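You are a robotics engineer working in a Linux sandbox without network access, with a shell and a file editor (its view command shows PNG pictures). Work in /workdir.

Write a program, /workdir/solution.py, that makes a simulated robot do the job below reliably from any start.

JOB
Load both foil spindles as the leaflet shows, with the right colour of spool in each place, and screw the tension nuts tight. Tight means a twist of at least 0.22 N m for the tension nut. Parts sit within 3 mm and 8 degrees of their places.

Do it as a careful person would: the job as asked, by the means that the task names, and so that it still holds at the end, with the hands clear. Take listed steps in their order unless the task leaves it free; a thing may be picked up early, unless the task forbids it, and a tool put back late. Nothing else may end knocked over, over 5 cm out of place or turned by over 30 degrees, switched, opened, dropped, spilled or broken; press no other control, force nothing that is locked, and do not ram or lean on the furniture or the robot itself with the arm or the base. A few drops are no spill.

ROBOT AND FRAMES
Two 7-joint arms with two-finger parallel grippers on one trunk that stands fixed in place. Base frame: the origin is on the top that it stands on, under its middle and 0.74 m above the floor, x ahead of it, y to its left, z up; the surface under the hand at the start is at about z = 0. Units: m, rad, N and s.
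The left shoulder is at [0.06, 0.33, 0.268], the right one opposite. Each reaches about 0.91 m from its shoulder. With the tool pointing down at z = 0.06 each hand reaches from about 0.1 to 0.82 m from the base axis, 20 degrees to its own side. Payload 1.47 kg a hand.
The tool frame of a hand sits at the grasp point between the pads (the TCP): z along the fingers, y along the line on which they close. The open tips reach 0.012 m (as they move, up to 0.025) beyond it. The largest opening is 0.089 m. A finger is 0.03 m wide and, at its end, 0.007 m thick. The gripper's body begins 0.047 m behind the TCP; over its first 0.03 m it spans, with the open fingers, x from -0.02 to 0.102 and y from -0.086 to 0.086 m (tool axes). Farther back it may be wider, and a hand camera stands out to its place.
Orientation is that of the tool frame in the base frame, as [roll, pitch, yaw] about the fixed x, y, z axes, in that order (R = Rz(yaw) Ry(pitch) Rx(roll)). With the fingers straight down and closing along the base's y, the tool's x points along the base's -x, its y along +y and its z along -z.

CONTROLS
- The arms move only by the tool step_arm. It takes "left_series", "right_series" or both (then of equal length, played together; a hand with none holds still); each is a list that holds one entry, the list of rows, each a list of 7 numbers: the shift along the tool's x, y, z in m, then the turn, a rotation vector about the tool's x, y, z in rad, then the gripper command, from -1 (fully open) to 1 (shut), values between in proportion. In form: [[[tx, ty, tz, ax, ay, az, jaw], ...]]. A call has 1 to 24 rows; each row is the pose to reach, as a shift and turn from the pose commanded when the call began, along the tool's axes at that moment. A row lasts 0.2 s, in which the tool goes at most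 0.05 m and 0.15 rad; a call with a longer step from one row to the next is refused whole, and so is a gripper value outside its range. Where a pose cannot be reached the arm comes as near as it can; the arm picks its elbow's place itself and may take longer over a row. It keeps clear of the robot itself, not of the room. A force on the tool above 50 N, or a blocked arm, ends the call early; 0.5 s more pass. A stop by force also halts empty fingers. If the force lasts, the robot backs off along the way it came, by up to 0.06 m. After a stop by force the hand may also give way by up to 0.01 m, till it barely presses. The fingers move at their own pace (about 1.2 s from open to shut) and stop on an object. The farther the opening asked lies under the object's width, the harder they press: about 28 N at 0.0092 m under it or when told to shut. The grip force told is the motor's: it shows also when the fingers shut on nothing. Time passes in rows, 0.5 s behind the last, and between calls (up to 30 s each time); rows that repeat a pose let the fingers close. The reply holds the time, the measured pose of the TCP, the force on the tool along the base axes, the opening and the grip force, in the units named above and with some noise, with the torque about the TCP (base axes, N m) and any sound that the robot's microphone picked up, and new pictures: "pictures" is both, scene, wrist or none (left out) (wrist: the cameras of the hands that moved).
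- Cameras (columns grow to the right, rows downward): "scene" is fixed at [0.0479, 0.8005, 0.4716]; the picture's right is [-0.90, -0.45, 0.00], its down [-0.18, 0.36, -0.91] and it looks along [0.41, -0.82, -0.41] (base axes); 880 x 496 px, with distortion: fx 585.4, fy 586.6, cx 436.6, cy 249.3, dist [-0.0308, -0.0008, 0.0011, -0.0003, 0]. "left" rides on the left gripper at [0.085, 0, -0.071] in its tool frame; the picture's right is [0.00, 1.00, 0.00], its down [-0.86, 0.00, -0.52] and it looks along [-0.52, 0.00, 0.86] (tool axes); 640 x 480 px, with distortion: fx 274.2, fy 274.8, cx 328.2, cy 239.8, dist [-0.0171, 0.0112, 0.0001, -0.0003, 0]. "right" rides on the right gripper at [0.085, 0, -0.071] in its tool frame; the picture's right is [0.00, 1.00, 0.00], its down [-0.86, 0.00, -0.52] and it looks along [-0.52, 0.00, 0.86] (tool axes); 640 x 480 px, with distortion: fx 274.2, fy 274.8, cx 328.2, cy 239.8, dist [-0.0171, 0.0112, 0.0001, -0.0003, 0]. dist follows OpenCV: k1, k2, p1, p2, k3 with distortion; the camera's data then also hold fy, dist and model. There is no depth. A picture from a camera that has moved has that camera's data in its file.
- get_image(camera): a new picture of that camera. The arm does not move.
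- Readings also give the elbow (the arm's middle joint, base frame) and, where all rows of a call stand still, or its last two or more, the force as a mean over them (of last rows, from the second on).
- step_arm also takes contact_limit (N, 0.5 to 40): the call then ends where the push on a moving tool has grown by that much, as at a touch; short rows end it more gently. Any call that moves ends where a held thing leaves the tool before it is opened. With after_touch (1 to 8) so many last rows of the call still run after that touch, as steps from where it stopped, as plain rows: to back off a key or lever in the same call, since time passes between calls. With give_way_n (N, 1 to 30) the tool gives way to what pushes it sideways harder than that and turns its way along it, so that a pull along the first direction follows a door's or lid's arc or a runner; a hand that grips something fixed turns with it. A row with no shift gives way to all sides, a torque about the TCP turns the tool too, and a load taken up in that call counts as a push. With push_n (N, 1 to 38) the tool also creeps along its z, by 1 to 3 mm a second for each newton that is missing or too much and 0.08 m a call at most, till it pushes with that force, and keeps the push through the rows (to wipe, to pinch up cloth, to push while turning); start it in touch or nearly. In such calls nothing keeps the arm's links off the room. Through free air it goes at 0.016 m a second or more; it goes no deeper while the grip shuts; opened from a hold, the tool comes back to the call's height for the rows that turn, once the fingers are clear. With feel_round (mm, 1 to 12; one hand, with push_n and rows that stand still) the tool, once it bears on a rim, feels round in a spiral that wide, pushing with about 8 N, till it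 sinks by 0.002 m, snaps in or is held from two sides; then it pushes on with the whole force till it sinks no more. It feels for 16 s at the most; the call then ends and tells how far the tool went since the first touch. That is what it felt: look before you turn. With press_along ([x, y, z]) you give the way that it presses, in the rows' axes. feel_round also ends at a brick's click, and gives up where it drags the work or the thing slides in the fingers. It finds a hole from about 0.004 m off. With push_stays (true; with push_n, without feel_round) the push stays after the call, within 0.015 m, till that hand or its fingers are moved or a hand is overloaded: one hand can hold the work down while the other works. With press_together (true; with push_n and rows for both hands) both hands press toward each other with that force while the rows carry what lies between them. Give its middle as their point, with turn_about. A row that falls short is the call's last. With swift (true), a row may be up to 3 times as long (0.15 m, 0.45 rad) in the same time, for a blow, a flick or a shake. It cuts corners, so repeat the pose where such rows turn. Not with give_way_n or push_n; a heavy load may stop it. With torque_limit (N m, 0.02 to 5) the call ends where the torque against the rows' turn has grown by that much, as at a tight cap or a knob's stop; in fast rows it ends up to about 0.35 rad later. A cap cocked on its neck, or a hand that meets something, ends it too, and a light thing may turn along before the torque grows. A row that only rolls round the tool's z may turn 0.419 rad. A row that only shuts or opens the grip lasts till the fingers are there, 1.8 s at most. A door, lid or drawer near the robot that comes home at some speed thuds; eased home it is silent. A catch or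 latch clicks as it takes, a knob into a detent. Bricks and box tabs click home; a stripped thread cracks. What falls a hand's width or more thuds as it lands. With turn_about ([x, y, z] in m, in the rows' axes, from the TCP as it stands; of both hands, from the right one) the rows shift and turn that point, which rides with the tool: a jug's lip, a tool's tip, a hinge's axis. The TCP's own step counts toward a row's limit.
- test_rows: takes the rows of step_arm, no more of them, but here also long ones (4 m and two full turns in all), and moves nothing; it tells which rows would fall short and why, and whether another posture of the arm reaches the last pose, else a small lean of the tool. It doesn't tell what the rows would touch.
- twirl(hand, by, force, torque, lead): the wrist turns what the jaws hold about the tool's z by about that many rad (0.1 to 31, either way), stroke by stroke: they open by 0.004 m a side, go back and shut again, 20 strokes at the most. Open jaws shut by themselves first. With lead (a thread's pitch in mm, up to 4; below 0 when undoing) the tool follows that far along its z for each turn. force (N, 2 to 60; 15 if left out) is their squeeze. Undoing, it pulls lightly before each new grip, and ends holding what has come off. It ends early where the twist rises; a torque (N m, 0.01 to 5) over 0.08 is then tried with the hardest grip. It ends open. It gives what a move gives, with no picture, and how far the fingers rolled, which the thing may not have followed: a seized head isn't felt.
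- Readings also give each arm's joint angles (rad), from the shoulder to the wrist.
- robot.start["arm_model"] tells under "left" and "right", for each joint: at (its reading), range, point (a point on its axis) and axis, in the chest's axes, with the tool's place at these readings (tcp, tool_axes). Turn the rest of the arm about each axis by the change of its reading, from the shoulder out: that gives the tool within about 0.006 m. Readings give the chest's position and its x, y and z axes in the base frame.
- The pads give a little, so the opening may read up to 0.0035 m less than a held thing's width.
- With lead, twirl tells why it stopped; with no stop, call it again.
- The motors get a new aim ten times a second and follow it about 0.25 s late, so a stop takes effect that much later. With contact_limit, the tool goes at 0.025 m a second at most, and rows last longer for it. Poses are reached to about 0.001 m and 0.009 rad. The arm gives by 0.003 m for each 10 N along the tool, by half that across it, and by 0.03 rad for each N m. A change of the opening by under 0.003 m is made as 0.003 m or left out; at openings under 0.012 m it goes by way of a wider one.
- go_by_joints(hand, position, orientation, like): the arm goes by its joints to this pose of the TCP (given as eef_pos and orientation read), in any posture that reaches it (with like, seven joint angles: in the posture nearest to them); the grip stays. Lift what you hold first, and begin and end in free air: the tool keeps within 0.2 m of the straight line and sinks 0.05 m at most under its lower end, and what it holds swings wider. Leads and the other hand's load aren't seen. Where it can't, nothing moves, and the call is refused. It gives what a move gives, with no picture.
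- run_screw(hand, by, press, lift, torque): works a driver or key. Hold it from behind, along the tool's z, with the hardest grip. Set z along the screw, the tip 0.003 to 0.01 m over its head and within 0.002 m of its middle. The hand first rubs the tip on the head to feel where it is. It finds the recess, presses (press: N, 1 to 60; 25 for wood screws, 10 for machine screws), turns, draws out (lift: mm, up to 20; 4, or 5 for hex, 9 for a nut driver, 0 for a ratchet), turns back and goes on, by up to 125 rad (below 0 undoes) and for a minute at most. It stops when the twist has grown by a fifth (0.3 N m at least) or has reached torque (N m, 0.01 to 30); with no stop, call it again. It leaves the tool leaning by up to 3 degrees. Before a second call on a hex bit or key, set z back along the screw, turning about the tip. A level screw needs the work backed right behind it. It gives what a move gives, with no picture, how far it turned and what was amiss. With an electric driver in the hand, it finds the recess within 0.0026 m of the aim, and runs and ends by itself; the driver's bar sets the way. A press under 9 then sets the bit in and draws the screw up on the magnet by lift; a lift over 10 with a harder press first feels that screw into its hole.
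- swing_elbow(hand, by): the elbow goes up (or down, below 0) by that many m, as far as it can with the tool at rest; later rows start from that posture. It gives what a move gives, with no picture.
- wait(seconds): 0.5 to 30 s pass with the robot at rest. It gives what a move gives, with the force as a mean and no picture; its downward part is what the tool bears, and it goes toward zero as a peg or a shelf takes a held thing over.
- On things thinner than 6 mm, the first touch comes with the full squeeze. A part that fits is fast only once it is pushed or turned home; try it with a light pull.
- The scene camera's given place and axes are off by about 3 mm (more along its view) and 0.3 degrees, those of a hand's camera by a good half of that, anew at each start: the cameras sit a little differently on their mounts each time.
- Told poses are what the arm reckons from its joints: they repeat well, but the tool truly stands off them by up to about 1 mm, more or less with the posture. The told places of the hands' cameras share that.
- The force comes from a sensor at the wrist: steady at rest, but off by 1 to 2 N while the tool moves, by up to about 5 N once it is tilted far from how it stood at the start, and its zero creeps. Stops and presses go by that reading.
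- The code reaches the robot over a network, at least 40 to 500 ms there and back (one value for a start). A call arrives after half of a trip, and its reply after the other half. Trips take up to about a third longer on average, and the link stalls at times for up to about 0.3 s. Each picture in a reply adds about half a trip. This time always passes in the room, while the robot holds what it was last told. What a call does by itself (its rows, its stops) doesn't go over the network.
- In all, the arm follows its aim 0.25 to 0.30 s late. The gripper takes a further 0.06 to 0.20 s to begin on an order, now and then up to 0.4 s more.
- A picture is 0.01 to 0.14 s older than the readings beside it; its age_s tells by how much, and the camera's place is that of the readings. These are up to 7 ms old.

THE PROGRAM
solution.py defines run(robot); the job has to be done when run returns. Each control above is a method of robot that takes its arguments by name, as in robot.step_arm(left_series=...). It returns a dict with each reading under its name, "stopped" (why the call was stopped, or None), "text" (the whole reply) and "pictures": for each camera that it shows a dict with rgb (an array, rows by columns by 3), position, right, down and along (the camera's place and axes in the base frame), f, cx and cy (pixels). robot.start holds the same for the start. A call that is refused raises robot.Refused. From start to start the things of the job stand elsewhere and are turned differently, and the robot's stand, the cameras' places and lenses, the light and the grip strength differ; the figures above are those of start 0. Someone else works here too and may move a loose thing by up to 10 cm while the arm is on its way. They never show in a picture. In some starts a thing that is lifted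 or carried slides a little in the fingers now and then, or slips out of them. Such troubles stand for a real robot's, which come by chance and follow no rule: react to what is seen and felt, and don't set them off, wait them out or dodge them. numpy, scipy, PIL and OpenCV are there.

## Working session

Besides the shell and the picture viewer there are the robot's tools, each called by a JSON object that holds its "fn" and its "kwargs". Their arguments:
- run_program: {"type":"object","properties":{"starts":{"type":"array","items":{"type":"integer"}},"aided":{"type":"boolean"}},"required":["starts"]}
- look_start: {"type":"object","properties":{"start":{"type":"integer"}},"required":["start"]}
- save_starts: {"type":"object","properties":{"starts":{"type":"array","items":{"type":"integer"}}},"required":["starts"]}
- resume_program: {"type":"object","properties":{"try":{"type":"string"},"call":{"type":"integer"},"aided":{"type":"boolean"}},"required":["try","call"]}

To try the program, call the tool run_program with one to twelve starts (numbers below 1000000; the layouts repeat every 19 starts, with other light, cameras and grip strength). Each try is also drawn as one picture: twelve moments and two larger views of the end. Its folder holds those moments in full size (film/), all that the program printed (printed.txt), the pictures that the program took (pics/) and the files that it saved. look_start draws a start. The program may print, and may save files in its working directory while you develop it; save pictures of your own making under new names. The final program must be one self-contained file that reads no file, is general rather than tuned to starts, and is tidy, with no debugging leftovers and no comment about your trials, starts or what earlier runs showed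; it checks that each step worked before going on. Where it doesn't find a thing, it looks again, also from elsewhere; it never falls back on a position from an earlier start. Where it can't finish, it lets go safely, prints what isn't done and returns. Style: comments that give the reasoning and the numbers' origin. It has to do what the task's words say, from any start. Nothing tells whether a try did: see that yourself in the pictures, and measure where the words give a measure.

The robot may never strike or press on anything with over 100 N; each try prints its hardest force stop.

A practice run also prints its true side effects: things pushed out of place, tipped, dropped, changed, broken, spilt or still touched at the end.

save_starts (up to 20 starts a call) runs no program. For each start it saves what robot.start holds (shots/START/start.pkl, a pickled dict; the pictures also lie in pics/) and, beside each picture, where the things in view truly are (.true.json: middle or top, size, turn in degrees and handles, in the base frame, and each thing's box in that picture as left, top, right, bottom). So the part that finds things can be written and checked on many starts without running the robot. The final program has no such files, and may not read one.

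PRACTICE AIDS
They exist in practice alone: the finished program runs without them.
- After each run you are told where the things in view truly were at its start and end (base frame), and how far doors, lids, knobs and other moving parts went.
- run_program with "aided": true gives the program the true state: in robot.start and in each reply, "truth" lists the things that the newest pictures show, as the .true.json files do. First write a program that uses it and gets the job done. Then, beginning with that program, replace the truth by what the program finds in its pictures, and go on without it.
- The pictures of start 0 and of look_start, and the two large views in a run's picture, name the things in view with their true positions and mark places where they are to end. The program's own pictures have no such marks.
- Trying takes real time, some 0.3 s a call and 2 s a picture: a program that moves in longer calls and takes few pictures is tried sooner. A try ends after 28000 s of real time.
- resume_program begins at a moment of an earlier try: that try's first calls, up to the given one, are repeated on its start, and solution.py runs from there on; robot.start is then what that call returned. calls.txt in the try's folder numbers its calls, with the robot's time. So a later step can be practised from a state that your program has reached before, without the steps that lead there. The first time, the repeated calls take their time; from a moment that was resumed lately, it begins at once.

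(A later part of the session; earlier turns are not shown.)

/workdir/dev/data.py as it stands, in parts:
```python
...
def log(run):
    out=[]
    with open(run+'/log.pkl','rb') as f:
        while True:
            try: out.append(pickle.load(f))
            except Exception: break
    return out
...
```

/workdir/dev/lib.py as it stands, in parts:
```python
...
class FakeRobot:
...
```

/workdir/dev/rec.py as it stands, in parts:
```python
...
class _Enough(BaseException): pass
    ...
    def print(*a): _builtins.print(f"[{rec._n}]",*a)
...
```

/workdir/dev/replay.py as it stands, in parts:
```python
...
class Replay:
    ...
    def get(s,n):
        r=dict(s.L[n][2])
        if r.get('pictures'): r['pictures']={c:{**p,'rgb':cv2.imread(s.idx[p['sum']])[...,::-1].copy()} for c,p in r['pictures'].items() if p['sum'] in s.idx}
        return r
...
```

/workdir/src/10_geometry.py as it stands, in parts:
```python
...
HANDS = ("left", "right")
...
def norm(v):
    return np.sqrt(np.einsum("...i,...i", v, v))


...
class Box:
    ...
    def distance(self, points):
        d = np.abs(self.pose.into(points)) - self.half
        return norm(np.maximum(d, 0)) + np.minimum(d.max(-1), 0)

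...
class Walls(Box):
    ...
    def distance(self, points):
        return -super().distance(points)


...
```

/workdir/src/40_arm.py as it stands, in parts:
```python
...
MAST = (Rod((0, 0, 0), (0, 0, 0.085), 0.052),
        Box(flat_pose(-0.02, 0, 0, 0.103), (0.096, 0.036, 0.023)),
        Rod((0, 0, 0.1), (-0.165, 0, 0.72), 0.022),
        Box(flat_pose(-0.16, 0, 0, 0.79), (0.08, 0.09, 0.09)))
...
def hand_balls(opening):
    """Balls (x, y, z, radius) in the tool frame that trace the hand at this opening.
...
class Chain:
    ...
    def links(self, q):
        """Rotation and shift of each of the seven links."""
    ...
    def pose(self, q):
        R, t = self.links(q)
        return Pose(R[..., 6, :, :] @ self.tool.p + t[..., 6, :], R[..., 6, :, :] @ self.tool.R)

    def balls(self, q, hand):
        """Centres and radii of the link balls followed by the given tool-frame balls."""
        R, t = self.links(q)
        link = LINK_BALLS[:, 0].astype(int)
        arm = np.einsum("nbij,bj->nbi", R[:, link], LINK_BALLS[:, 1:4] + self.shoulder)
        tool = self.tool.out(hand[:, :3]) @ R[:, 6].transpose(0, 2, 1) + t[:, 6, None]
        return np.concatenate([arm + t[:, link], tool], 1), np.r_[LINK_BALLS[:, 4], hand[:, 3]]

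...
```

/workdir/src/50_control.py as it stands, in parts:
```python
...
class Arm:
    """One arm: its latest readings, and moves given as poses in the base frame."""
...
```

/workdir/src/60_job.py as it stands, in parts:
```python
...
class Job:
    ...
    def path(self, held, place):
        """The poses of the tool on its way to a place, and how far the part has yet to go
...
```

```bash
cd /workdir && for d in runs/015_*; do echo "== $d"; cut -c1-150 $d/printed.txt | head -22; done 2>/dev/null | head -130; cat dev/vis.py dev/data.py dev/lib.py dev/collect.py
```

```text
== runs/015_start76
[72] end cone on the left spindle: the end cone on the left spindle is not to be seen in its place
[100] end cone on the left spindle: the end cone sticks 17 mm over its seat
[114] end cone on the left spindle: the end cone sticks 17 mm over its seat
[124] end cone on the left spindle: the end cone sticks 35 mm over its seat
[135] end cone on the left spindle: the end cone sticks 17 mm over its seat
[147] end cone on the left spindle: the end cone sticks 17 mm over its seat
[161] end cone on the left spindle: the end cone sticks 17 mm over its seat
[174] end cone on the left spindle: the end cone sticks 17 mm over its seat
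[186] end cone on the left spindle: the end cone sticks 17 mm over its seat
[196] end cone on the left spindle: the end cone sticks 34 mm over its seat
[206] end cone on the left spindle: the end cone sticks 35 mm over its seat
[218] end cone on the left spindle: the end cone sticks 17 mm over its seat
[218] Stopping: gave up on the end cone on the left spindle. Not done: end cone on the left spindle, end cone on the right spindle, gold spool on the 
== runs/015_start77
[51] brake disc on the left spindle: the brake disc needs another grip
[79] brake disc on the right spindle: the brake disc is no longer between the fingers
[84] brake disc on the right spindle: the brake disc is no longer between the fingers
[89] brake disc on the right spindle: the brake disc is no longer between the fingers
[113] brake disc on the right spindle: the brake disc on the right spindle is not to be seen in its place
[160] brake disc on the right spindle: no brake disc is to be seen
[201] brake disc on the right spindle: no brake disc is to be seen
[247] brake disc on the right spindle: no brake disc is to be seen
[278] brake disc on the right spindle: stopped (left hand): the force on the tool passed its limit at 50 N (the readings are from after the stop); the
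[294] brake disc on the right spindle: stopped (left hand): the force on the tool passed its limit at 50 N (the readings are from after the stop); the
[310] brake disc on the right spindle: stopped (left hand): the force on the tool passed its limit at 58 N (the readings are from after the stop); the
[328] brake disc on the right spindle: stopped (left hand): the force on the tool passed its limit at 99 N (the readings are from after the stop); the
[329] brake disc on the right spindle: stopped (left hand): the force on the tool passed its limit at 50 N (the readings are from after the stop); the
[329] Stopping: gave up on the brake disc on the right spindle. Not done: brake disc on the right spindle, end cone on the left spindle, end cone on t
== runs/015_start78
[24] brake disc on the left spindle: the brake disc needs another grip
[36] brake disc on the left spindle: the brake disc needs another grip
[65] brake disc on the right spindle: the left arm did not reach its posture
[162] double cone on the left spindle: the double cone needs another grip
[286] tension nut on the left spindle: the tension nut is no longer between the fingers
[300] tension nut on the left spindle: the stand was not where it had been
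[326] turned 38.438002455613464
[340] tension nut on the right spindle: the tension nut is no longer between the fingers
[373] turned 38.34140787914848
== runs/015_start85
[48] brake disc on the right spindle: the brake disc needs another grip
[156] double cone on the left spindle: the double cone needs another grip
[236] end cone on the right spindle: the end cone is no longer between the fingers
[240] end cone on the right spindle: the end cone is not as it was seen before
[244] end cone on the right spindle: the end cone is not as it was seen before
[296] tension nut on the left spindle: the tension nut is not as it was seen before
[329] turned 38.431802653510196
[392] turned 40.483402940738785
== runs/015_start86
[70] brake disc on the right spindle: the stand was not where it had been
[76] brake disc on the right spindle: the stand was not where it had been
[87] brake disc on the right spindle: the stand was not where it had been
[92] brake disc on the right spindle: the stand was not where it had been
[97] brake disc on the right spindle: the stand was not where it had been
[103] brake disc on the right spindle: the stand was not where it had been
[109] brake disc on the right spindle: the stand was not where it had been
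[115] brake disc on the right spindle: the stand was not where it had been
[120] brake disc on the right spindle: the stand was not where it had been
[126] brake disc on the right spindle: the stand was not where it had been
[126] brake disc on the right spindle: no free way for the right arm
[126] brake disc on the right spindle: no free way for the right arm
[126] Stopping: gave up on the brake disc on the right spindle. Not done: brake disc on the right spindle, end cone on the left spindle, end cone on t
[126] While clearing the right hand: no free way for the right arm
== runs/015_start93
[49] brake disc on the left spindle: the brake disc is no longer between the fingers
[54] brake disc on the left spindle: the brake disc is no longer between the fingers
[125] end cone on the right spindle: the end cone on the right spindle is not to be seen in its place
[139] end cone on the right spindle: the end cone needs another grip
[141] end cone on the right spindle: no free way for the left arm
[141] end cone on the right spindle: no free way for the left arm
[141] end cone on the right spindle: no free way for the left arm
[141] end cone on the right spindle: no free way for the left arm
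[141] end cone on the right spindle: no free way for the left arm
[141] end cone on the right spindle: no free way for the left arm
[141] end cone on the right spindle: no free way for the left arm
[141] end cone on the right spindle: no free way for the left arm
[141] end cone on the right spindle: no free way for the left arm
[141] end cone on the right spindle: no free way for the left arm
[141] Stopping: gave up on the end cone on the right spindle. Not done: end cone on the right spindle, gold spool on the left spindle, blue spool on t
from lib import *
def toolpose(reply,side): return Pose(np.array(reply[side+'_eef_pos']),Rotation.from_euler('xyz',reply[side+'_orientation']).as_matrix())
def overlay(view,items,box=None,scale=2,text=None,field=False):
    im=view.rgb[...,::-1].astype(np.uint8)
    if field: im=cv2.cvtColor((255*norm(view.edge_field(0))).clip(0,255).astype(np.uint8),cv2.COLOR_GRAY2BGR)
    x0,y0,x1,y1=[int(v) for v in (box if box is not None else (0,0,*view.size))]
    im=cv2.warpAffine(im,np.float32([[scale,0,(0.5-x0)*scale-0.5],[0,scale,(0.5-y0)*scale-0.5]]),(int(round((x1-x0)*scale)),int(round((y1-y0)*scale))),flags=cv2.INTER_CUBIC)
    for it in items:
        shape,pose=it[:2]; pts=view.trace(shape,pose,it[3] if len(it)>3 else ())[0]
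        for p in view.project(pts):
            u,v=((p-[x0,y0]+0.5)*scale-0.5).round().astype(int)
            if 0<=v<im.shape[0] and 0<=u<im.shape[1]: im[v:v+1+(scale>3),u:u+1+(scale>3)]=(255,0,255)
        if len(it)>2 and it[2]: cv2.putText(im,it[2],tuple(((view.project(pose.p)-[x0,y0])*scale+[-25,-18]).astype(int)),0,0.4,(0,0,255))
    if text: cv2.putText(im,text,(2,11),0,0.38,(0,255,255))
    return im
def around(view,items,text=None,size=200,margin=1.3,**k):
    px=view.project(items[0][1].out(items[0][0].edges(items[0][1].into(view.camera.p))[:,:3])); c=(px.max(0)+px.min(0))/2; h=int(max(np.ptp(px,axis=0).max()/2*margin,8)); c=c.astype(int)
    return cv2.resize(overlay(view,items,(c[0]-h,c[1]-h,c[0]+h,c[1]+h),size/2/h,text,**k),(size,size))
def sheet(ims,cols,out='/workdir/dev/a.png'):
    ims=list(ims)
    while len(ims)%cols: ims.append(0*ims[0])
    cv2.imwrite(out,np.vstack([np.hstack(ims[i:i+cols]) for i in range(0,len(ims),cols)]))
import data
def survey_views(run):
    """Views of an old survey run with finger-calibrated mounts."""
    L=data.log(run); out=[]
    for side in HANDS:
        S=data.shots(run,(side,)); R=[s[3] if side+'_eef_pos' in s[3] else L[s[0]-1][2] for s in S]
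        P=[data.pic(s) for s in S]; T=[toolpose(r,side) for r in R]; V=[View(p) for p in P]
        M=[fit(v,Fingers,t,freedom(0.005*t.R.T),pull=0.01).pose.inverse()@v.camera for v,t in zip(V,T)]
        M=[M[k] for k in (0,2,3)]
        mount=Pose(np.median([m.p for m in M],0),Rotation.from_matrix([m.R for m in M]).mean().as_matrix())
        for k,(p,t,r) in enumerate(zip(P,T,R)):
            v=View(p,t@mount,Fingers.hiders(t,0.089)+list(MAST),table_tone(run,side)); v.side=side; v.tool=t; v.reply=r; v.k=k; out.append(v)
    return out
def true_parts(lay):
    out=[]; n={'wide foil spool':[GOLD,SILVER],'narrow foil spool':[RED,BLUE]}
    for t in data.truths()[lay]:
        k={'brake disc':[DISC],'end cone':[CONE],'double cone':[DOUBLE],'tension spring':[SPRING],'tension nut':[NUT],**n}.get(t['name'])
        if k: out.append(Part(k[0],Pose(np.array(t['centre']),attitude(0,np.radians(t['tilt'])))))
    return out

import functools
@functools.cache
def table_tone(run,side):
    st=dict(data.log(run)[0][2]); st['pictures']={side:{**st['pictures'][side],'rgb':cv2.imread(run+'/pics/000_%s.png'%side)[...,::-1]}}
    a=Arm(FakeRobot(st),side); a.view([]); return a.table_tone
import pickle, glob, os, json, cv2, numpy as np
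def log(run):
    out=[]
    with open(run+'/log.pkl','rb') as f:
        while True:
            try: out.append(pickle.load(f))
            except Exception: break
    return out
def index(run):
    p=run+'/index.pkl'
    cache='/tmp/idx_'+os.path.basename(run)+'.pkl'
    if os.path.exists(cache): return pickle.load(open(cache,'rb'))
    d={int(cv2.imread(f).astype('int64').sum()):f for f in sorted(glob.glob(run+'/pics/*.png'))}
    pickle.dump(d,open(cache,'wb')); return d
def shots(run,cams=('left','right')):
    """(call number, camera, picture dict, reply, file)"""
    idx=index(run); out=[]
    for n,(name,kw,r) in enumerate(log(run)):
        for c,p in (r.get('pictures') or {}).items():
            if c in cams and p['sum'] in idx: out.append((n,c,p,r,idx[p['sum']]))
    return out
def pic(s):
    p=dict(s[2]); p['rgb']=cv2.imread(s[4])[...,::-1].copy(); return p
def startno(run): return int(run.split('start')[-1])
SURVEYS=sorted(glob.glob('/workdir/runs/01[012]_start*'),key=startno)
def truths():
    cache='/workdir/dev/truths.pkl'
    if os.path.exists(cache): return pickle.load(open(cache,'rb'))
    T={}
    for run in SURVEYS:
        L=T.setdefault(startno(run)%19,[])
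        for name,kw,r in log(run):
            for t in r.get('truth') or []:
                if not any(u['name']==t['name'] and np.hypot(*np.subtract(u['centre'],t['centre'])[:2])<0.02 for u in L): L.append(t)
    for f in glob.glob('/workdir/shots/*/pics/*.true.json'):
        L=T[int(f.split('/')[3])%19]
        for t in json.load(open(f))['things']:
            if not any(u['name']==t['name'] and np.hypot(*np.subtract(u['centre'],t['centre'])[:2])<0.02 for u in L): L.append(t)
    pickle.dump(T,open(cache,'wb')); return T
"""Loads the src pieces into one namespace."""
import glob,sys
for _f in sorted(glob.glob('/workdir/src/*.py')): exec(compile(open(_f).read(),_f,'exec'))
np.set_printoptions(precision=4,suppress=True,linewidth=170)
class FakeRobot:
    class Refused(Exception): pass
    def __init__(s,start): s.start=start
"""collect.py RUN/START...: replays and stores the close-up fits in /tmp/fits/RUN_START.pkl."""
from replay import *
import pickle,io,contextlib
os.makedirs('/tmp/fits',exist_ok=True)
def P(p): return (p.p,p.R)
def S(s): return ('Rod',s.a,s.b,s.radius) if hasattr(s,'radius') else ('Box',P(s.pose),s.half)
for t in sys.argv[1:]:
    m,rob=load(t); rows=[]; boxes=[]
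    def wrapf(name):
        old=getattr(m,name)
        def f(view,shape,pose,ways,hiders=(),*a,**k):
            r=old(view,shape,pose,ways,hiders,*a,**k); fr=sys._getframe(1)
            while fr.f_code.co_name.startswith('<'): fr=fr.f_back
            who=fr.f_code.co_name
            if who not in('fit_part','find_parts','locate','view'):
                rows.append(dict(t=t,n=rob.n,who=who,shape=getattr(shape,'name',None) or shape.__name__,guess=P(pose),pose=P(r.pose),score=r.score,seen=r.seen,ways=ways,hiders=[S(s) for s in hiders],vh=[S(s) for s in view.hiders],cam=P(view.camera),pic=view.pic))
            return r
        setattr(m,name,f)
    wrapf('fit'); wrapf('fit_part')
    init=m.View.__init__
    def vinit(s,picture,*a,**k): init(s,picture,*a,**k); s.pic={**{k:v for k,v in picture.items() if k!='rgb'},'file':rob.idx[picture['sum']]}
    m.View.__init__=vinit
    watch=m.Room.watch
    def w(s,view):
        watch(s,view); b=s.table.box
        boxes.append(dict(t=t,n=rob.n,who=sys._getframe(1).f_code.co_name,box=(P(b.pose),b.half),vh=[S(x) for x in view.hiders],cam=P(view.camera),pic=view.pic,fix=[x.pose and P(x.pose) for x in s.fixtures.values()],loose=[(p.kind.name,P(p.pose),p.evidence) for p in s.loose]))
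    m.Room.watch=w
    with contextlib.redirect_stdout(io.StringIO()) as o: play(m.Job(rob))
    pickle.dump((rows,boxes),open('/tmp/fits/'+t.replace('/','_')+'.pkl','wb')); print(t,rob.n,len(rob.L),len(rows),len(boxes),'DIVERGED' in o.getvalue())
```

View /workdir/runs/015_start85/film.png

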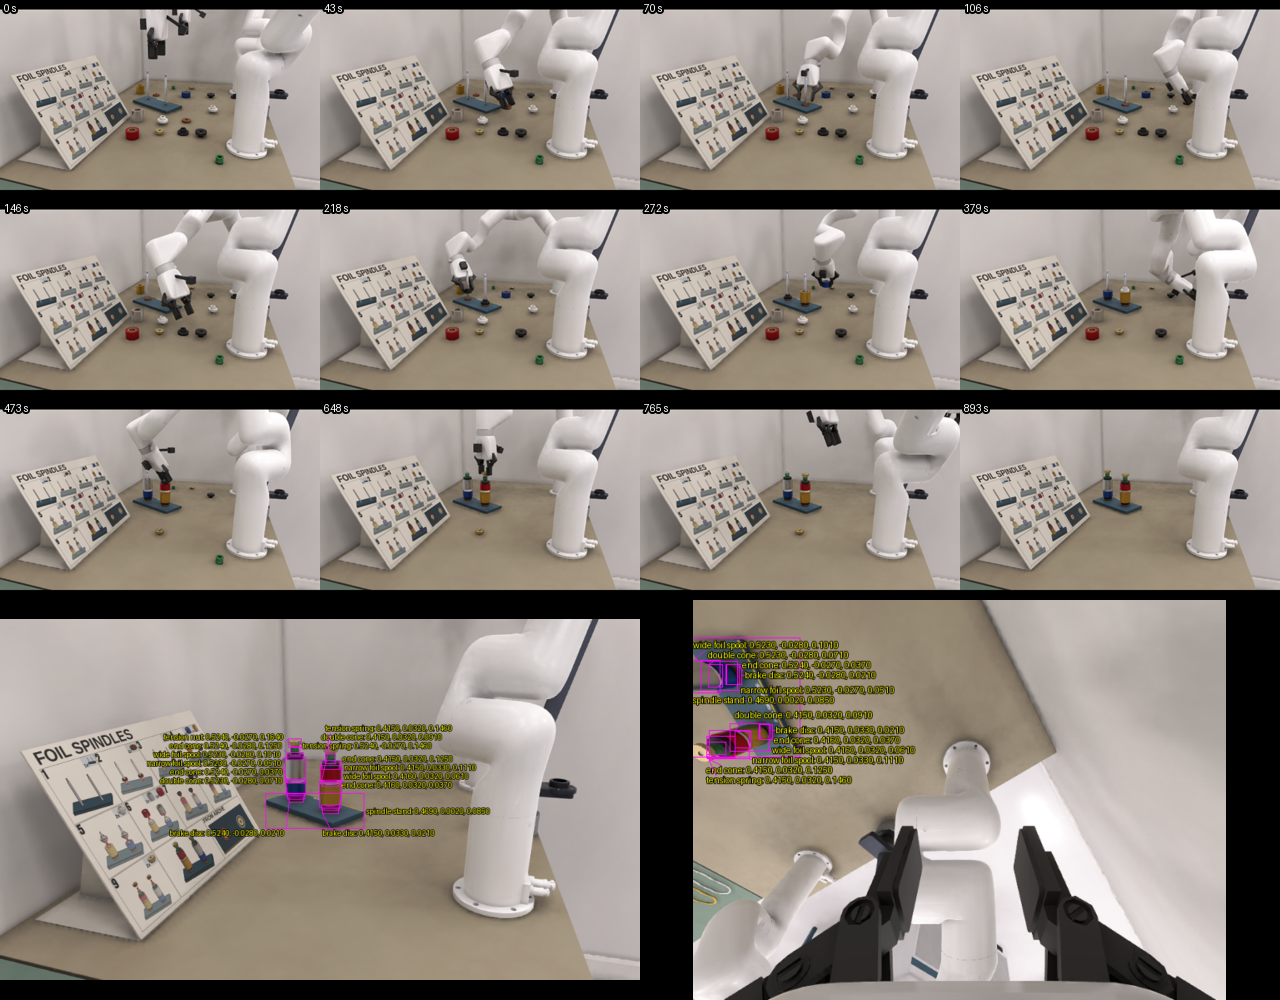

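```bash
cd /workdir/dev && cat t32.py && python3 - <<'E'
from data import *
import collections
for run in sorted(glob.glob('/workdir/runs/01[345]_*')):
    L=log(run)
    for i,(n,k,r) in enumerate(L):
        if 'refused' in r: print(run[-11:],i,n,k.get('hand'),np.round(k.get('like',[]),1),r['refused'][:170])
E
time python3 t32.py 2>&1 | tail -30 | cut -c1-220
```

```text
from replay import *
import io,contextlib
for t in sys.argv[1:]:
    m,rob=load(t); old=m.Space.route; out=[]
    def route(s,a,b,rng):
        w=old(s,a,b,rng)
        if w is None:
            g=s.gaps(np.array([a,b])); C,r=s.chain.balls(np.array([a,b]),s.hand)
            out.append((t,rob.n,a.round(2),b.round(2),s.chain.pose(a).p.round(2),s.chain.pose(b).p.round(2),(g.min(1)*1e3).round(),g.argmin(1),g.shape[1],[(int(np.argmin(d)),round(min(d)-r[k],3)) for i,k in enumerate(g.argmin(1)) for d in [[x.distance(C[i,k]) for x in s.trunk+s.solids]]]))
            if len(out)>1: raise End()
        return w
    m.Space.route=route
    with contextlib.redirect_stdout(io.StringIO()): play(m.Job(rob))
    for o in out: print(*o)
014_start66 37 go_by_joints right [ 1.8  0.2 -0.4  2.6 -0.  -0.2  0.1] it found no way there; nothing moved
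014_start66 38 go_by_joints right [ 1.8  0.2 -0.4  2.6 -0.  -0.2  0.1] it found no way there; nothing moved
014_start66 39 go_by_joints right [ 1.8  0.2 -0.4  2.6 -0.  -0.2  0.1] it found no way there; nothing moved
015_start76 221 go_by_joints left [ 0.5  0.2  0.   2.3 -1.6 -0.1 -0.5] it found no way there; nothing moved
015_start76 223 go_by_joints left [ 0.5  0.1 -0.2  2.8 -2.4 -0.8  0.4] it found no way there; nothing moved
015_start78 63 go_by_joints left [ 1.   0.2 -0.1  2.3 -1.4 -0.2  1. ] it found no way there; nothing moved
015_start78 64 go_by_joints left [ 1.   0.2 -0.1  2.3 -1.4 -0.2  1.1] it found no way there; nothing moved
015_start78 65 go_by_joints left [ 1.   0.2 -0.1  2.3 -1.4 -0.2  1.1] it found no way there; nothing moved
015_start78 67 go_by_joints left [ 1.2 -0.  -0.4  2.3 -1.4  0.2  1.6] it found no way there; nothing moved
015_start78 68 go_by_joints left [ 1.2 -0.  -0.4  2.3 -1.4  0.2  1.6] it found no way there; nothing moved
015_start85 144 go_by_joints right [ 0.4 -0.   0.3  2.6 -2.4 -0.7  0.5] it found no way there; nothing moved
015_start85 145 go_by_joints right [ 0.5 -0.1  0.2  2.4 -2.2 -0.7  0.6] it found no way there; nothing moved
015_start86 81 go_by_joints right [ 0.9 -0.4  0.2  2.1 -0.3  1.7  2.2] it found no way there; nothing moved
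015_start86 82 go_by_joints right [ 0.9 -0.4  0.2  2.1 -0.3  1.7  2.2] it found no way there; nothing moved
015_start86 112 go_by_joints right [ 1.  -0.6  0.5  2.1  0.1  1.9  2.7] it found no way there; nothing moved
real	0m0.147s
user	0m0.135s
sys	0m0.016s
```

```bash
cd /workdir/dev && (time python3 t32.py 015/86 2>&1 | tail -30 | cut -c1-320) & (cd /workdir/dev; python3 t32.py 015/93 2>&1 | tail | cut -c1-320); wait
```

```text
015/93 141 [-0.19 -0.8  -0.    1.8   0.    2.14  0.  ] [ 2.66  0.48 -0.12  2.8   2.24 -0.88  0.09] [0.21 0.36 0.51] [0.13 0.14 0.09] [ 3. 14.] [26 46] 72 [(6, np.float64(0.003)), (1, np.float64(0.027))]
015/93 141 [-0.19 -0.8  -0.    1.8   0.    2.14  0.  ] [ 2.66  0.48 -0.12  2.8   2.24 -0.88  0.09] [0.21 0.36 0.51] [0.13 0.14 0.09] [ 3. 14.] [26 46] 72 [(6, np.float64(0.003)), (1, np.float64(0.027))]
015/86 126 [ 1.11 -0.97 -0.11  2.49  0.12  1.5  -1.05] [ 0.81  0.35  0.64  2.25  0.91  0.74 -2.19] [ 0.16 -0.12  0.34] [0.   0.15 0.09] [23.  9.] [ 2 58] 73 [(6, np.float64(0.038)), (5, np.float64(0.019))]
015/86 126 [ 1.11 -0.97 -0.11  2.49  0.12  1.5  -1.05] [ 1.25  0.29  0.26  2.25  1.09  0.8  -2.25] [ 0.16 -0.12  0.34] [-0.03  0.15  0.09] [23.  8.] [ 2 12] 73 [(6, np.float64(0.038)), (5, np.float64(0.045))]
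real	0m52.454s
user	0m51.728s
sys	0m0.195s
```

```bash
cd /workdir/dev && cat > t40.py <<'E'
"""For all go_by_joints calls: least distance of the hand to the mast etc. on the leg, refused or not."""
from vis import *
from data import *
rows=[]
for run in sorted(glob.glob('/workdir/runs/01[45]_*'))+sorted(glob.glob('/workdir/runs/01[6-9]_*'))+sorted(glob.glob('/workdir/runs/02*')):
    if not os.path.exists(run+'/log.pkl'): continue
    L=log(run); arms={s:Arm(FakeRobot(L[0][2]),s) for s in HANDS}; last=L[0][2]
    for i,(n,k,r) in enumerate(L):
        if n=='go_by_joints':
            h=k['hand']; o=HANDS[h=='left']; a=np.array(last[h+'_joint angles']); b=np.array(k['like']); ch=arms[h].chain; oc=arms[o].chain
            hand=hand_balls(last[h+'_gripper_width']); q=np.linspace(a,b,25)
            C,R=ch.balls(q,hand); oC,oR=oc.balls(np.array(last[o+'_joint angles'])[None],hand_balls(.089))
            d=[(s.distance(C)-R).min(1) for s in MAST]+[(norm(C[:,:,None]-oC[0])-oR-R[:,None]).min((1,2))]+[(ch.column[0].distance(C[:,6:])-R[6:]).min(1)]+[(C[:,13:,2]-R[13:]).min(1)]
            d=np.array(d)*1e3
            rows.append(('refused' in r,run[-11:],i,h[0],d.min(1).round(),d[:,0].round(),d[:,-1].round(),np.abs(a-b).max().round(1),ch.pose(b).p.round(2)))
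        if 'refused' not in r: last=r
for r in rows:
    if r[0]: print(*r[1:])
ok=np.array([r[4] for r in rows if not r[0]]); print(len(ok)); print(np.sort(ok,0)[:8].T)
E
python3 t40.py
```

```text
014_start66 37 r [ 91.  44.  79. 133.  84. 164.  63.] [321. 304. 262. 226. 234. 254. 451.] [ 91.  44.  79. 133. 101. 164.  63.] 0.5 [0.15 0.15 0.09]
014_start66 38 r [ 91.  44.  79. 133.  84. 164.  63.] [321. 304. 262. 226. 234. 254. 451.] [ 91.  44.  79. 133. 101. 164.  63.] 0.5 [0.15 0.15 0.09]
014_start66 39 r [ 91.  44.  79. 133.  84. 164.  63.] [321. 304. 262. 226. 234. 254. 451.] [ 91.  44.  79. 133. 101. 164.  63.] 0.5 [0.15 0.15 0.09]
015_start76 221 l [293. 270. 229. 219. 292. 190. 125.] [293. 270. 229. 224. 292. 294. 216.] [297. 275. 230. 219. 319. 190. 125.] 1.0 [ 0.48 -0.01  0.16]
015_start76 223 l [136. 108. 158. 217. 312.  51.  49.] [295. 273. 229. 219. 312. 224. 168.] [136. 108. 158. 217. 334.  51.  62.] 1.3 [0.15 0.15 0.09]
015_start78 63 l [ 72.  49.  96. 182.  51. 175.  60.] [ 72.  49.  96. 217.  51. 177.  62.] [189. 147. 195. 182. 129. 175.  88.] 0.5 [ 0.27 -0.15  0.12]
015_start78 64 l [ 72.  49.  96. 180.  51. 176.  61.] [ 72.  49.  96. 217.  51. 177.  62.] [211. 165. 198. 180. 126. 176. 102.] 0.6 [ 0.29 -0.14  0.13]
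015_start78 65 l [ 72.  49.  96. 181.  51. 175.  61.] [ 72.  49.  96. 217.  51. 177.  62.] [202. 157. 197. 181. 128. 175.  97.] 0.6 [ 0.28 -0.15  0.13]
015_start78 67 l [148. 111. 172. 180.  90. 174.  74.] [148. 111. 172. 192.  90. 174.  74.] [294. 242. 228. 189. 124. 179. 187.] 0.8 [ 0.41 -0.08  0.21]
015_start78 68 l [148. 111. 172. 180.  90. 174.  74.] [148. 111. 172. 192.  90. 174.  74.] [294. 242. 228. 189. 124. 179. 187.] 0.8 [ 0.41 -0.08  0.21]
015_start85 144 r [ 87.  54.  97. 190. 141. 141.  74.] [272. 227. 178. 203. 154. 302.  74.] [ 87.  54.  97. 190. 240. 141.  90.] 1.5 [ 0.16 -0.04  0.12]
015_start85 145 r [176. 131. 171. 189. 140. 204.  74.] [272. 227. 178. 203. 154. 302.  74.] [176. 131. 171. 189. 181. 204. 155.] 1.4 [0.23 0.03 0.19]
015_start86 81 r [204. 155. 200. 163.  97.  93. 209.] [204. 155. 200. 191. 313.  93. 209.] [303. 251. 206. 163.  97. 209. 312.] 1.3 [ 0.25 -0.1   0.34]
015_start86 82 r [204. 155. 200. 163.  97.  93. 209.] [204. 155. 200. 191. 313.  93. 209.] [303. 251. 206. 163.  97. 209. 312.] 1.3 [ 0.25 -0.1   0.34]
015_start86 112 r [195. 150.  71.  95.  55.  79. 187.] [195. 151. 200. 252. 331.  79. 187.] [233. 192.  71.  95.  55. 156. 312.] 2.0 [ 0.06 -0.09  0.34]
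676
[[35. 37. 40. 42. 42. 52. 63. 64.]
 [29. 29. 31. 33. 33. 34. 37. 38.]
 [21. 21. 24. 25. 30. 31. 31. 31.]
 [23. 31. 31. 31. 32. 32. 32. 32.]
 [21. 30. 31. 34. 35. 36. 36. 37.]
 [18. 22. 31. 31. 33. 33. 34. 34.]
 [49. 50. 61. 61. 61. 62. 62. 62.]]
```

```bash
cd /workdir/dev && cat > t41.py <<'E'
from vis import *
from data import *
rows=[]
for run in sorted(glob.glob('/workdir/runs/0[12]*')):
    if not os.path.exists(run+'/log.pkl') or run.split('/')[-1]<'013': continue
    L=log(run); arms={s:Arm(FakeRobot(L[0][2]),s) for s in HANDS}; last=L[0][2]
    for i,(n,k,r) in enumerate(L):
        if n=='go_by_joints':
            h=k['hand']; a=np.array(last[h+'_joint angles']); b=np.array(k['like']); ch=arms[h].chain
            p=ch.pose(np.linspace(a,b,21)).p
            e=np.array(r[h+'_joint angles']) if 'refused' not in r else b*np.nan
            rows.append(('refused' in r,run[-11:],i,h[0],a.round(1),b.round(2),(e-b).round(2),'sink %.0f bulge %.0f'%(1e3*(p[[0,-1],2].min()-p[:,2].min()),1e3*norm(p-np.linspace(p[0],p[-1],21)).max())))
        if 'refused' not in r: last=r
print(arms['left'].chain.limits)
for r in rows:
    if r[0] or min(r[5][5],r[4][5])<0.25: print('REF' if r[0] else '   ',*r[1:])
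E
python3 t41.py | sed 's/  */ /g' | cut -c1-200
```

```text
[[-2.9743 -1.9446 -2.9743 0.0276 -2.9743 -1.5781 -2.9743]
 [ 2.9743 1.9795 2.9743 3.0791 2.9743 3.0267 2.9743]]
 014_start66 12 r [ 0.2 -0.2 -0. 2.1 0.2 0.8 -0.5] [ 0.76 -0.4 -0.13 2.1 0.27 0.22 -0.35] [-0.02 0. 0.02 -0. 0.02 0.01 -0.01] sink 0 bulge 29
 014_start66 13 r [ 0.7 -0.4 -0.1 2.1 0.3 0.2 -0.4] [ 1.42 0.29 -0.23 2.44 0.2 -0.15 -0.03] [ 0. 0. -0.02 0. -0.08 0. 0.07] sink 0 bulge 75
 014_start66 19 r [ 1.4 0.3 -0.2 2.4 0.1 -0.1 0. ] [ 1.15 -0.24 -0.19 2.1 0.16 -0.04 0.07] [ 0.01 -0.01 -0.01 -0. -0. 0. -0. ] sink 0 bulge 53
 014_start66 20 r [ 1.2 -0.2 -0.2 2.1 0.2 -0. 0.1] [ 0.96 -0.16 -0.18 2.51 -0.11 0.21 0.09] [-0.06 0. 0.06 0.01 0.04 -0.01 -0.03] sink 0 bulge 30
 014_start66 28 r [ 0.9 -0.2 -0.1 2.5 -0.1 0.2 0.1] [ 0.92 -0.32 -0.51 2.27 0.34 -0.12 -0. ] [ 0.01 0. -0.02 0. -0.09 -0. 0.08] sink 0 bulge 40
 014_start66 29 r [ 0.9 -0.3 -0.5 2.3 0.3 -0.1 0.1] [ 0.78 0.18 -0.32 2.61 0.3 -0.21 -0.09] [ 0.07 0.01 -0.08 0.01 -0.08 -0.01 0.08] sink 0 bulge 40
 014_start66 35 r [ 0.8 0.2 -0.3 2.6 0.4 -0.2 -0.1] [ 0.92 0. -0.39 2.71 0.6 -0.4 -0.16] [-0.07 0. 0.08 -0. 0.01 -0. -0. ] sink 0 bulge 4
 014_start66 36 r [ 0.8 0. -0.3 2.7 0.6 -0.4 -0.2] [ 1.54 -0.35 -0.51 2.24 0.42 0. 0.07] [-0.04 0.01 0.04 -0.01 0.04 0.01 -0.02] sink 0 bulge 52
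REF 014_start66 37 r [ 1.5 -0.3 -0.5 2.2 0.5 0. 0. ] [ 1.78 0.18 -0.39 2.61 -0.03 -0.21 0.15] [nan nan nan nan nan nan nan] sink 0 bulge 53
REF 014_start66 38 r [ 1.5 -0.3 -0.5 2.2 0.5 0. 0. ] [ 1.78 0.18 -0.39 2.61 -0.03 -0.21 0.15] [nan nan nan nan nan nan nan] sink 0 bulge 53
REF 014_start66 39 r [ 1.5 -0.3 -0.5 2.2 0.5 0. 0. ] [ 1.78 0.18 -0.39 2.61 -0.03 -0.21 0.15] [nan nan nan nan nan nan nan] sink 0 bulge 53
 014_start66 40 r [ 1.5 -0.3 -0.5 2.2 0.5 0. 0. ] [ 0.93 -0.21 -0.1 2.72 0.45 1.08 -2.61] [-0.01 0. 0.01 -0. -0. 0. -0. ] sink 0 bulge 83
REF 015_start76 221 l [ 0.5 0.3 0.3 1.9 -0.8 0.5 -1.5] [ 0.47 0.15 0.02 2.28 -1.58 -0.12 -0.53] [nan nan nan nan nan nan nan] sink 0 bulge 35
 015_start76 222 l [ 0.5 0.3 0.3 1.9 -0.8 0.5 -1.5] [ 0.47 0.19 0.08 2.15 -1.31 0.05 -0.88] [ 0.05 -0. -0.05 0. 0.01 -0. -0. ] sink 0 bulge 18
REF 015_start76 223 l [ 0.5 0.2 0. 2.1 -1.3 0.1 -0.9] [ 0.46 0.05 -0.22 2.77 -2.42 -0.8 0.39] [nan nan nan nan nan nan nan] sink 7 bulge 58
 015_start76 224 l [ 0.5 0.2 0. 2.1 -1.3 0.1 -0.9] [ 0.5 0.15 -0.03 2.3 -1.58 -0.16 -0.57] [ 0. 0. -0. 0.01 0.03 -0. -0.03] sink 0 bulge 4
 015_start76 225 l [ 0.5 0.2 -0. 2.3 -1.5 -0.2 -0.6] [ 0.49 0.12 -0.09 2.46 -1.86 -0.37 -0.25] [-0. -0. 0. 0. 0. 0. -0.] sink 0 bulge 4
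 015_start76 226 l [ 0.5 0.1 -0.1 2.5 -1.9 -0.4 -0.3] [ 0.47 0.08 -0.16 2.61 -2.14 -0.59 0.07] [-0.01 0. 0. 0. 0. -0. -0.01] sink 0 bulge 4
 015_start76 227 l [ 0.5 0.1 -0.2 2.6 -2.1 -0.6 0.1] [ 0.46 0.05 -0.22 2.77 -2.42 -0.8 0.39] [-0.02 -0. 0.02 0. -0. 0. 0. ] sink 2 bulge 4
 015_start76 233 l [ 0.4 0. -0.2 2.8 -2.4 -0.8 0.4] [ 0.24 -0.19 -0.07 2.56 -1.93 -0.33 0.29] [-0. 0.01 0. -0. 0. -0. -0.01] sink 0 bulge 35
 015_start76 234 l [ 0.2 -0.2 -0.1 2.6 -1.9 -0.3 0.3] [ 0.03 -0.43 0.07 2.36 -1.45 0.13 0.19] [-0. -0. 0. 0. 0. 0. -0.01] sink 0 bulge 30
 015_start76 235 l [ 0. -0.4 0.1 2.4 -1.4 0.1 0.2] [-0.38 -0.9 0.35 1.95 -0.48 1.05 -0.01] [ 0.45 0.1 -0.12 -0.03 -0.37 0.2 0.24] sink 0 bulge 93
 015_start78 56 l [ 0.9 -0.1 -0. 2.4 -1.3 0.4 1.6] [ 0.89 -0.02 0.03 2.45 -1.63 0.03 1.24] [ 0.04 -0. -0.04 -0. -0.02 0. 0.02] sink 0 bulge 10
 015_start78 57 l [ 0.9 -0. -0. 2.4 -1.7 0. 1.3] [ 0.91 0.47 0.09 2.31 -1.49 -0.66 0.51] [-0.04 0. 0.05 0. -0.01 0.02 -0. ] sink 0 bulge 21
REF 015_start78 63 l [ 0.9 0.5 0.1 2.3 -1.5 -0.6 0.5] [ 1.01 0.23 -0.1 2.33 -1.44 -0.21 1.02] [nan nan nan nan nan nan nan] sink 2 bulge 13
REF 015_start78 64 l [ 0.9 0.5 0.1 2.3 -1.5 -0.6 0.5] [ 1.03 0.19 -0.13 2.33 -1.44 -0.17 1.11] [nan nan nan nan nan nan nan] sink 1 bulge 16
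REF 015_start78 65 l [ 0.9 0.5 0.1 2.3 -1.5 -0.6 0.5] [ 1.01 0.2 -0.11 2.33 -1.43 -0.2 1.06] [nan nan nan nan nan nan nan] sink 1 bulge 14
 015_start78 66 l [ 0.9 0.5 0.1 2.3 -1.5 -0.6 0.5] [ 0.97 0.3 -0.03 2.32 -1.48 -0.36 0.86] [-0.05 -0. 0.05 0.01 0.02 0.01 -0.03] sink 1 bulge 6
REF 015_start78 67 l [ 0.9 0.3 0. 2.3 -1.5 -0.3 0.8] [ 1.17 -0.03 -0.36 2.35 -1.39 0.22 1.59] [nan nan nan nan nan nan nan] sink 0 bulge 19
REF 015_start78 68 l [ 0.9 0.3 0. 2.3 -1.5 -0.3 0.8] [ 1.17 -0.03 -0.36 2.35 -1.39 0.22 1.59] [nan nan nan nan nan nan nan] sink 0 bulge 19
 015_start78 69 l [ 0.9 0.3 0. 2.3 -1.5 -0.3 0.8] [ 1.05 0.13 -0.17 2.34 -1.42 -0.07 1.21] [ 0. 0. -0.01 -0.01 -0.03 -0.01 0.03] sink 0 bulge 5
 015_start78 70 l [ 1. 0.1 -0.2 2.3 -1.5 -0.1 1.2] [ 1.17 -0.03 -0.36 2.35 -1.39 0.22 1.59] [-0.15 -0. 0.15 0. 0.02 -0. -0.02] sink 0 bulge 5
 015_start78 78 l [ 1.1 0.1 -0.3 2.3 -1.3 0.2 1.5] [ 0.32 -0.33 -0.16 2.07 -0.71 0.95 0.88] [-0.03 -0. 0.02 0.01 0.01 -0.01 -0.01] sink 0 bulge 89
 015_start78 267 r [ 0.8 0.3 0. 1.9 0.7 0.6 -1.3] [ 1.06 0.45 -0.03 2.1 0.75 0.02 -0.75] [-0. -0. 0. 0. -0.02 -0.01 0.02] sink 0 bulge 12
 015_start78 273 r [ 1.1 0.4 -0. 2.1 0.7 0. -0.7] [ 0.52 -0.48 0.06 2.66 -0.03 0.23 0.06] [-0. -0. 0. 0. 0.01 0. -0.01] sink 0 bulge 41
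 015_start78 274 r [ 0.5 -0.5 0.1 2.7 -0. 0.2 0.1] [ 0.52 -0.43 0.03 2.75 -0. 0.25 0.03] [-0.01 -0. 0.01 -0. -0.01 0.01 0.01] sink 0 bulge 2
 015_start78 281 r [ 0.5 -0.3 0. 2.7 0. 0.2 0. ] [ 0.45 -0.33 -0. 2.63 -0.09 0.25 0.27] [-0.01 -0. 0.02 -0. 0. 0.01 0. ] sink 0 bulge 1
 015_start85 137 r [ 0.5 -0. 0.1 2.3 -0.6 0.3 0.8] [ 0.73 0.13 0.04 2.2 -0.69 0.23 0.9 ] [-0.09 0. 0.09 -0.01 -0.02 0.01 0.01] sink 0 bulge 4
 015_start85 138 r [ 0.6 0.1 0.1 2.2 -0.7 0.2 0.9] [ 0.98 0.46 0.02 2.02 -0.88 0.16 1.05] [ 0. -0. -0. 0. 0. 0. -0.] sink 0 bulge 10
REF 015_start85 144 r [ 1. 0.5 0. 2. -0.9 0.2 1. ] [ 0.43 -0.02 0.28 2.55 -2.35 -0.7 0.51] [nan nan nan nan nan nan nan] sink 0 bulge 71
REF 015_start85 145 r [ 1. 0.5 0. 2. -0.9 0.2 1. ] [ 0.52 -0.05 0.17 2.37 -2.23 -0.65 0.64] [nan nan nan nan nan nan nan] sink 0 bulge 70
 015_start85 146 r [ 1. 0.5 0. 2. -0.9 0.2 1. ] [ 0.88 0.36 0.06 2.13 -1.18 -0.03 0.94] [ 0.01 -0. -0.01 0. 0.01 0. -0.01] sink 0 bulge 4
 015_start85 147 r [ 0.9 0.4 0. 2.1 -1.2 -0. 0.9] [ 0.77 0.27 0.1 2.24 -1.49 -0.21 0.84] [-0.05 -0.01 0.05 0.04 0.16 0.01 -0.16] sink 0 bulge 4
 015_start85 148 r [ 0.7 0.3 0.2 2.3 -1.3 -0.2 0.7] [ 0.67 0.18 0.14 2.36 -1.79 -0.4 0.73] [ 0.02 0. -0.02 -0. -0. -0. 0.01] sink 0 bulge 6
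 015_start85 149 r [ 0.7 0.2 0.1 2.4 -1.8 -0.4 0.7] [ 0.56 0.09 0.18 2.47 -2.1 -0.58 0.63] [ 0.09 -0. -0.09 -0. 0. -0.01 0. ] sink 0 bulge 3
 015_start85 150 r [ 0.7 0.1 0.1 2.5 -2.1 -0.6 0.6] [ 0.39 -0.02 0.26 2.65 -2.55 -0.84 0.48] [ 0.21 0. -0.2 -0. -0. 0. 0.01] sink 0 bulge 6
 015_start85 151 r [ 0.6 -0. 0.1 2.6 -2.6 -0.8 0.5] [ 0.43 0.06 0.27 2.69 -2.52 -0.85 0.45] [ 0.19 -0. -0.2 0. 0.01 -0.01 -0.02] sink 0 bulge 1
 015_start85 157 r [ 0.6 0.1 0.1 2.7 -2.5 -0.9 0.4] [ 0.61 -0.07 0.05 2.64 -2.48 -0.72 0.3 ] [-0.01 0. 0.01 -0. 0. -0. -0. ] sink 0 bulge 3
 015_start85 158 r [ 0.6 -0.1 0.1 2.6 -2.5 -0.7 0.3] [ 0.08 -0.28 0.35 2.49 -1.25 0.34 0.54] [ 0. 0. -0. 0. -0.01 -0. 0.01] sink 0 bulge 107
 015_start86 5 r [ 1.5 -0.6 -0.2 1.1 -0.1 1. -1.4] [ 2.15 -0.54 0.42 1.47 0.51 0.02 0.36] [-0.35 -0.08 0.12 -0.09 0.67 0.16 -0.44] sink 0 bulge 112
 015_start86 6 r [ 1.8 -0.6 0.5 1.4 1.2 0.2 -0.1] [ 2.13 -0.46 0.47 1.71 0.41 0.9 0.99] [-0.05 -0.02 0.03 0. 0.04 0.01 -0.02] sink 0 bulge 48
 015_start86 16 r [ 1.8 -0.7 0.3 1.5 0.9 0.3 0.8] [ 1.15 -0.87 0.24 1.68 1.36 -0.28 -0.02] [-0.05 -0.01 -0. 0.02 -0.04 0.04 0.08] sink 0 bulge 38
 015_start86 17 r [ 1.1 -0.9 0.2 1.7 1.3 -0.2 0.1] [ 0.53 -1.02 0.19 1.89 1.86 -0.88 -0.86] [ 0.01 0. -0. -0. 0. -0. -0.01] sink 0 bulge 42
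 015_start86 18 r [ 0.5 -1. 0.2 1.9 1.9 -0.9 -0.9] [-0.09 -1.17 0.13 2.1 2.36 -1.48 -1.71] [-0.04 -0.01 -0. -0. 0.02 0.02 -0.03] sink 0 bulge 41
 015_start86 19 r [-0.1 -1.2 0.1 2.1 2.4 -1.5 -1.7] [-0.49 -0.84 -0.39 2.42 2.28 -1.26 -1.95] [ 0. 0. -0. -0. 0. -0. -0.] sink 0 bulge 39
 015_start86 21 r [-0.5 -0.8 -0.4 2.4 2.3 -1.3 -2. ] [-0.44 -1.23 -0.1 1.78 2.55 -1.54 -1.99] [-2.44 0.34 -0.2 0.32 -1.59 3.69 1.43] sink 0 bulge 38
REF 015_start86 81 r [ 0.4 -0.5 0.1 2.5 0.4 1.7 0.8] [ 0.94 -0.39 0.22 2.13 -0.33 1.7 2.19] [nan nan nan nan nan nan nan] sink 0 bulge 34
REF 015_start86 82 r [ 0.4 -0.5 0.1 2.5 0.4 1.7 0.8] [ 0.94 -0.39 0.22 2.13 -0.33 1.7 2.19] [nan nan nan nan nan nan nan] sink 0 bulge 34
REF 015_start86 112 r [ 0.7 -0.5 -0.3 2.6 0.3 1.6 0.7] [ 0.96 -0.56 0.51 2.14 0.08 1.87 2.67] [nan nan nan nan nan nan nan] sink 0 bulge 26
```

```bash
cd /workdir/dev && cat > t42.py <<'E'
from vis import *
from data import *
import sys
def sv(ch,q):
    q=q[None]; L,t=ch.links(q); tcp=L[:,6]@ch.tool.p+t[:,6]; axes=np.einsum("nijk,ik->nij",L,ch.axes); piv=np.einsum("nijk,ik->nij",L,ch.points)+t
    J=np.concatenate([np.cross(axes,tcp[:,None]-piv),axes],2)[0]; return np.linalg.svd(J)[1][-1]
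rows=[]
for run in sorted(glob.glob('/workdir/runs/0*')):
    if not os.path.exists(run+'/log.pkl') or run.split('/')[-1]<sys.argv[1]: continue
    L=log(run); arms={s:Arm(FakeRobot(L[0][2]),s) for s in HANDS}; last=L[0][2]
    for i,(n,k,r) in enumerate(L):
        if n=='go_by_joints':
            h=k['hand']; a=np.array(last[h+'_joint angles']); b=np.array(k['like']); ch=arms[h].chain
            e=np.array(r[h+'_joint angles']) if 'refused' not in r else b+9
            rows.append((np.abs(e-b).max().round(2),round(sv(ch,b),3),round(min(sv(ch,q) for q in np.linspace(a,b,9)),3),np.abs(a-b).max().round(1),run[-11:],i,h[0],a.round(1),b.round(2),(e-b).round(1)))
        if 'refused' not in r: last=r
for r in sorted(rows,key=lambda r:-r[0]):
    if r[0]>0.45: print(*r[:9 if r[0]>8 else 10])
A=np.array([r[:4] for r in rows])
for c,bins in((1,[0,.03,.05,.07,.1,.15,1]),(2,[0,.03,.05,.07,.1,.15,1]),(3,[0,.3,.6,1,1.5,2,9])):
    for lo,hi in zip(bins,bins[1:]):
        m=(A[:,c]>=lo)&(A[:,c]<hi); print(c,lo,hi,m.sum(),'refused',(A[m,0]>8).sum(),'off>.45',((A[m,0]>.45)&(A[m,0]<8)).sum(),'off>.2',((A[m,0]>.2)&(A[m,0]<8)).sum())
E
python3 t42.py 013 | sed 's/  */ /g' | cut -c1-200
```

```text
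9.0 0.053 0.006 0.5 014_start66 37 r [ 1.5 -0.3 -0.5 2.2 0.5 0. 0. ] [ 1.78 0.18 -0.39 2.61 -0.03 -0.21 0.15]
9.0 0.053 0.006 0.5 014_start66 38 r [ 1.5 -0.3 -0.5 2.2 0.5 0. 0. ] [ 1.78 0.18 -0.39 2.61 -0.03 -0.21 0.15]
9.0 0.053 0.006 0.5 014_start66 39 r [ 1.5 -0.3 -0.5 2.2 0.5 0. 0. ] [ 1.78 0.18 -0.39 2.61 -0.03 -0.21 0.15]
9.0 0.016 0.016 1.0 015_start76 221 l [ 0.5 0.3 0.3 1.9 -0.8 0.5 -1.5] [ 0.47 0.15 0.02 2.28 -1.58 -0.12 -0.53]
9.0 0.122 0.007 1.3 015_start76 223 l [ 0.5 0.2 0. 2.1 -1.3 0.1 -0.9] [ 0.46 0.05 -0.22 2.77 -2.42 -0.8 0.39]
9.0 0.006 0.006 0.5 015_start78 63 l [ 0.9 0.5 0.1 2.3 -1.5 -0.6 0.5] [ 1.01 0.23 -0.1 2.33 -1.44 -0.21 1.02]
9.0 0.007 0.007 0.6 015_start78 64 l [ 0.9 0.5 0.1 2.3 -1.5 -0.6 0.5] [ 1.03 0.19 -0.13 2.33 -1.44 -0.17 1.11]
9.0 0.005 0.005 0.6 015_start78 65 l [ 0.9 0.5 0.1 2.3 -1.5 -0.6 0.5] [ 1.01 0.2 -0.11 2.33 -1.43 -0.2 1.06]
9.0 0.086 0.006 0.8 015_start78 67 l [ 0.9 0.3 0. 2.3 -1.5 -0.3 0.8] [ 1.17 -0.03 -0.36 2.35 -1.39 0.22 1.59]
9.0 0.086 0.006 0.8 015_start78 68 l [ 0.9 0.3 0. 2.3 -1.5 -0.3 0.8] [ 1.17 -0.03 -0.36 2.35 -1.39 0.22 1.59]
9.0 0.131 0.011 1.5 015_start85 144 r [ 1. 0.5 0. 2. -0.9 0.2 1. ] [ 0.43 -0.02 0.28 2.55 -2.35 -0.7 0.51]
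9.0 0.108 0.009 1.4 015_start85 145 r [ 1. 0.5 0. 2. -0.9 0.2 1. ] [ 0.52 -0.05 0.17 2.37 -2.23 -0.65 0.64]
9.0 0.186 0.186 1.3 015_start86 81 r [ 0.4 -0.5 0.1 2.5 0.4 1.7 0.8] [ 0.94 -0.39 0.22 2.13 -0.33 1.7 2.19]
9.0 0.186 0.186 1.3 015_start86 82 r [ 0.4 -0.5 0.1 2.5 0.4 1.7 0.8] [ 0.94 -0.39 0.22 2.13 -0.33 1.7 2.19]
9.0 0.179 0.178 2.0 015_start86 112 r [ 0.7 -0.5 -0.3 2.6 0.3 1.6 0.7] [ 0.96 -0.56 0.51 2.14 0.08 1.87 2.67]
3.69 0.156 0.156 0.6 015_start86 21 r [-0.5 -0.8 -0.4 2.4 2.3 -1.3 -2. ] [-0.44 -1.23 -0.1 1.78 2.55 -1.54 -1.99] [-2.4 0.3 -0.2 0.3 -1.6 3.7 1.4]
2.98 0.204 0.112 3.0 015_start77 329 l [-1.1 -0.3 0.7 1.7 -0.2 1.1 1.1] [-0.7 -0.91 -0.15 2.42 0.08 1.68 -1.83] [-0.4 0.6 0.9 -0.7 -0.3 -0.6 3. ]
2.32 0.183 0.183 0.5 015_start77 299 l [-0.1 -1.1 0.8 2.3 -0.3 2. 2.8] [-0.03 -1.54 0.31 1.97 -0.25 2.2 2.76] [-2.3 0.4 -0.8 -0.1 0.6 0.2 -2.2]
1.2 0.15 0.15 2.9 015_start77 310 l [ 0.5 -0.4 -0.4 2. -0.3 1.8 2.7] [-0.28 0.07 0.34 1.83 0.11 0.75 -0.27] [ 0.3 -0.2 -0.3 0.1 -0.2 0.4 1.2]
0.67 0.102 0.087 1.7 015_start86 5 r [ 1.5 -0.6 -0.2 1.1 -0.1 1. -1.4] [ 2.15 -0.54 0.42 1.47 0.51 0.02 0.36] [-0.4 -0.1 0.1 -0.1 0.7 0.2 -0.4]
1 0 0.03 11 refused 4 off>.45 0 off>.2 0
1 0.03 0.05 11 refused 0 off>.45 0 off>.2 0
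1 0.05 0.07 12 refused 3 off>.45 0 off>.2 0
1 0.07 0.1 28 refused 2 off>.45 0 off>.2 1
1 0.1 0.15 135 refused 3 off>.45 1 off>.2 4
1 0.15 1 494 refused 3 off>.45 4 off>.2 9
2 0 0.03 34 refused 12 off>.45 0 off>.2 0
2 0.03 0.05 11 refused 0 off>.45 0 off>.2 0
2 0.05 0.07 12 refused 0 off>.45 0 off>.2 1
2 0.07 0.1 34 refused 0 off>.45 1 off>.2 3
2 0.1 0.15 193 refused 0 off>.45 1 off>.2 4
2 0.15 1 407 refused 3 off>.45 3 off>.2 6
3 0 0.3 113 refused 0 off>.45 0 off>.2 0
3 0.3 0.6 176 refused 4 off>.45 1 off>.2 5
3 0.6 1 208 refused 4 off>.45 1 off>.2 2
3 1 1.5 136 refused 5 off>.45 0 off>.2 4
3 1.5 2 35 refused 1 off>.45 1 off>.2 1
3 2 9 23 refused 1 off>.45 2 off>.2 2
```

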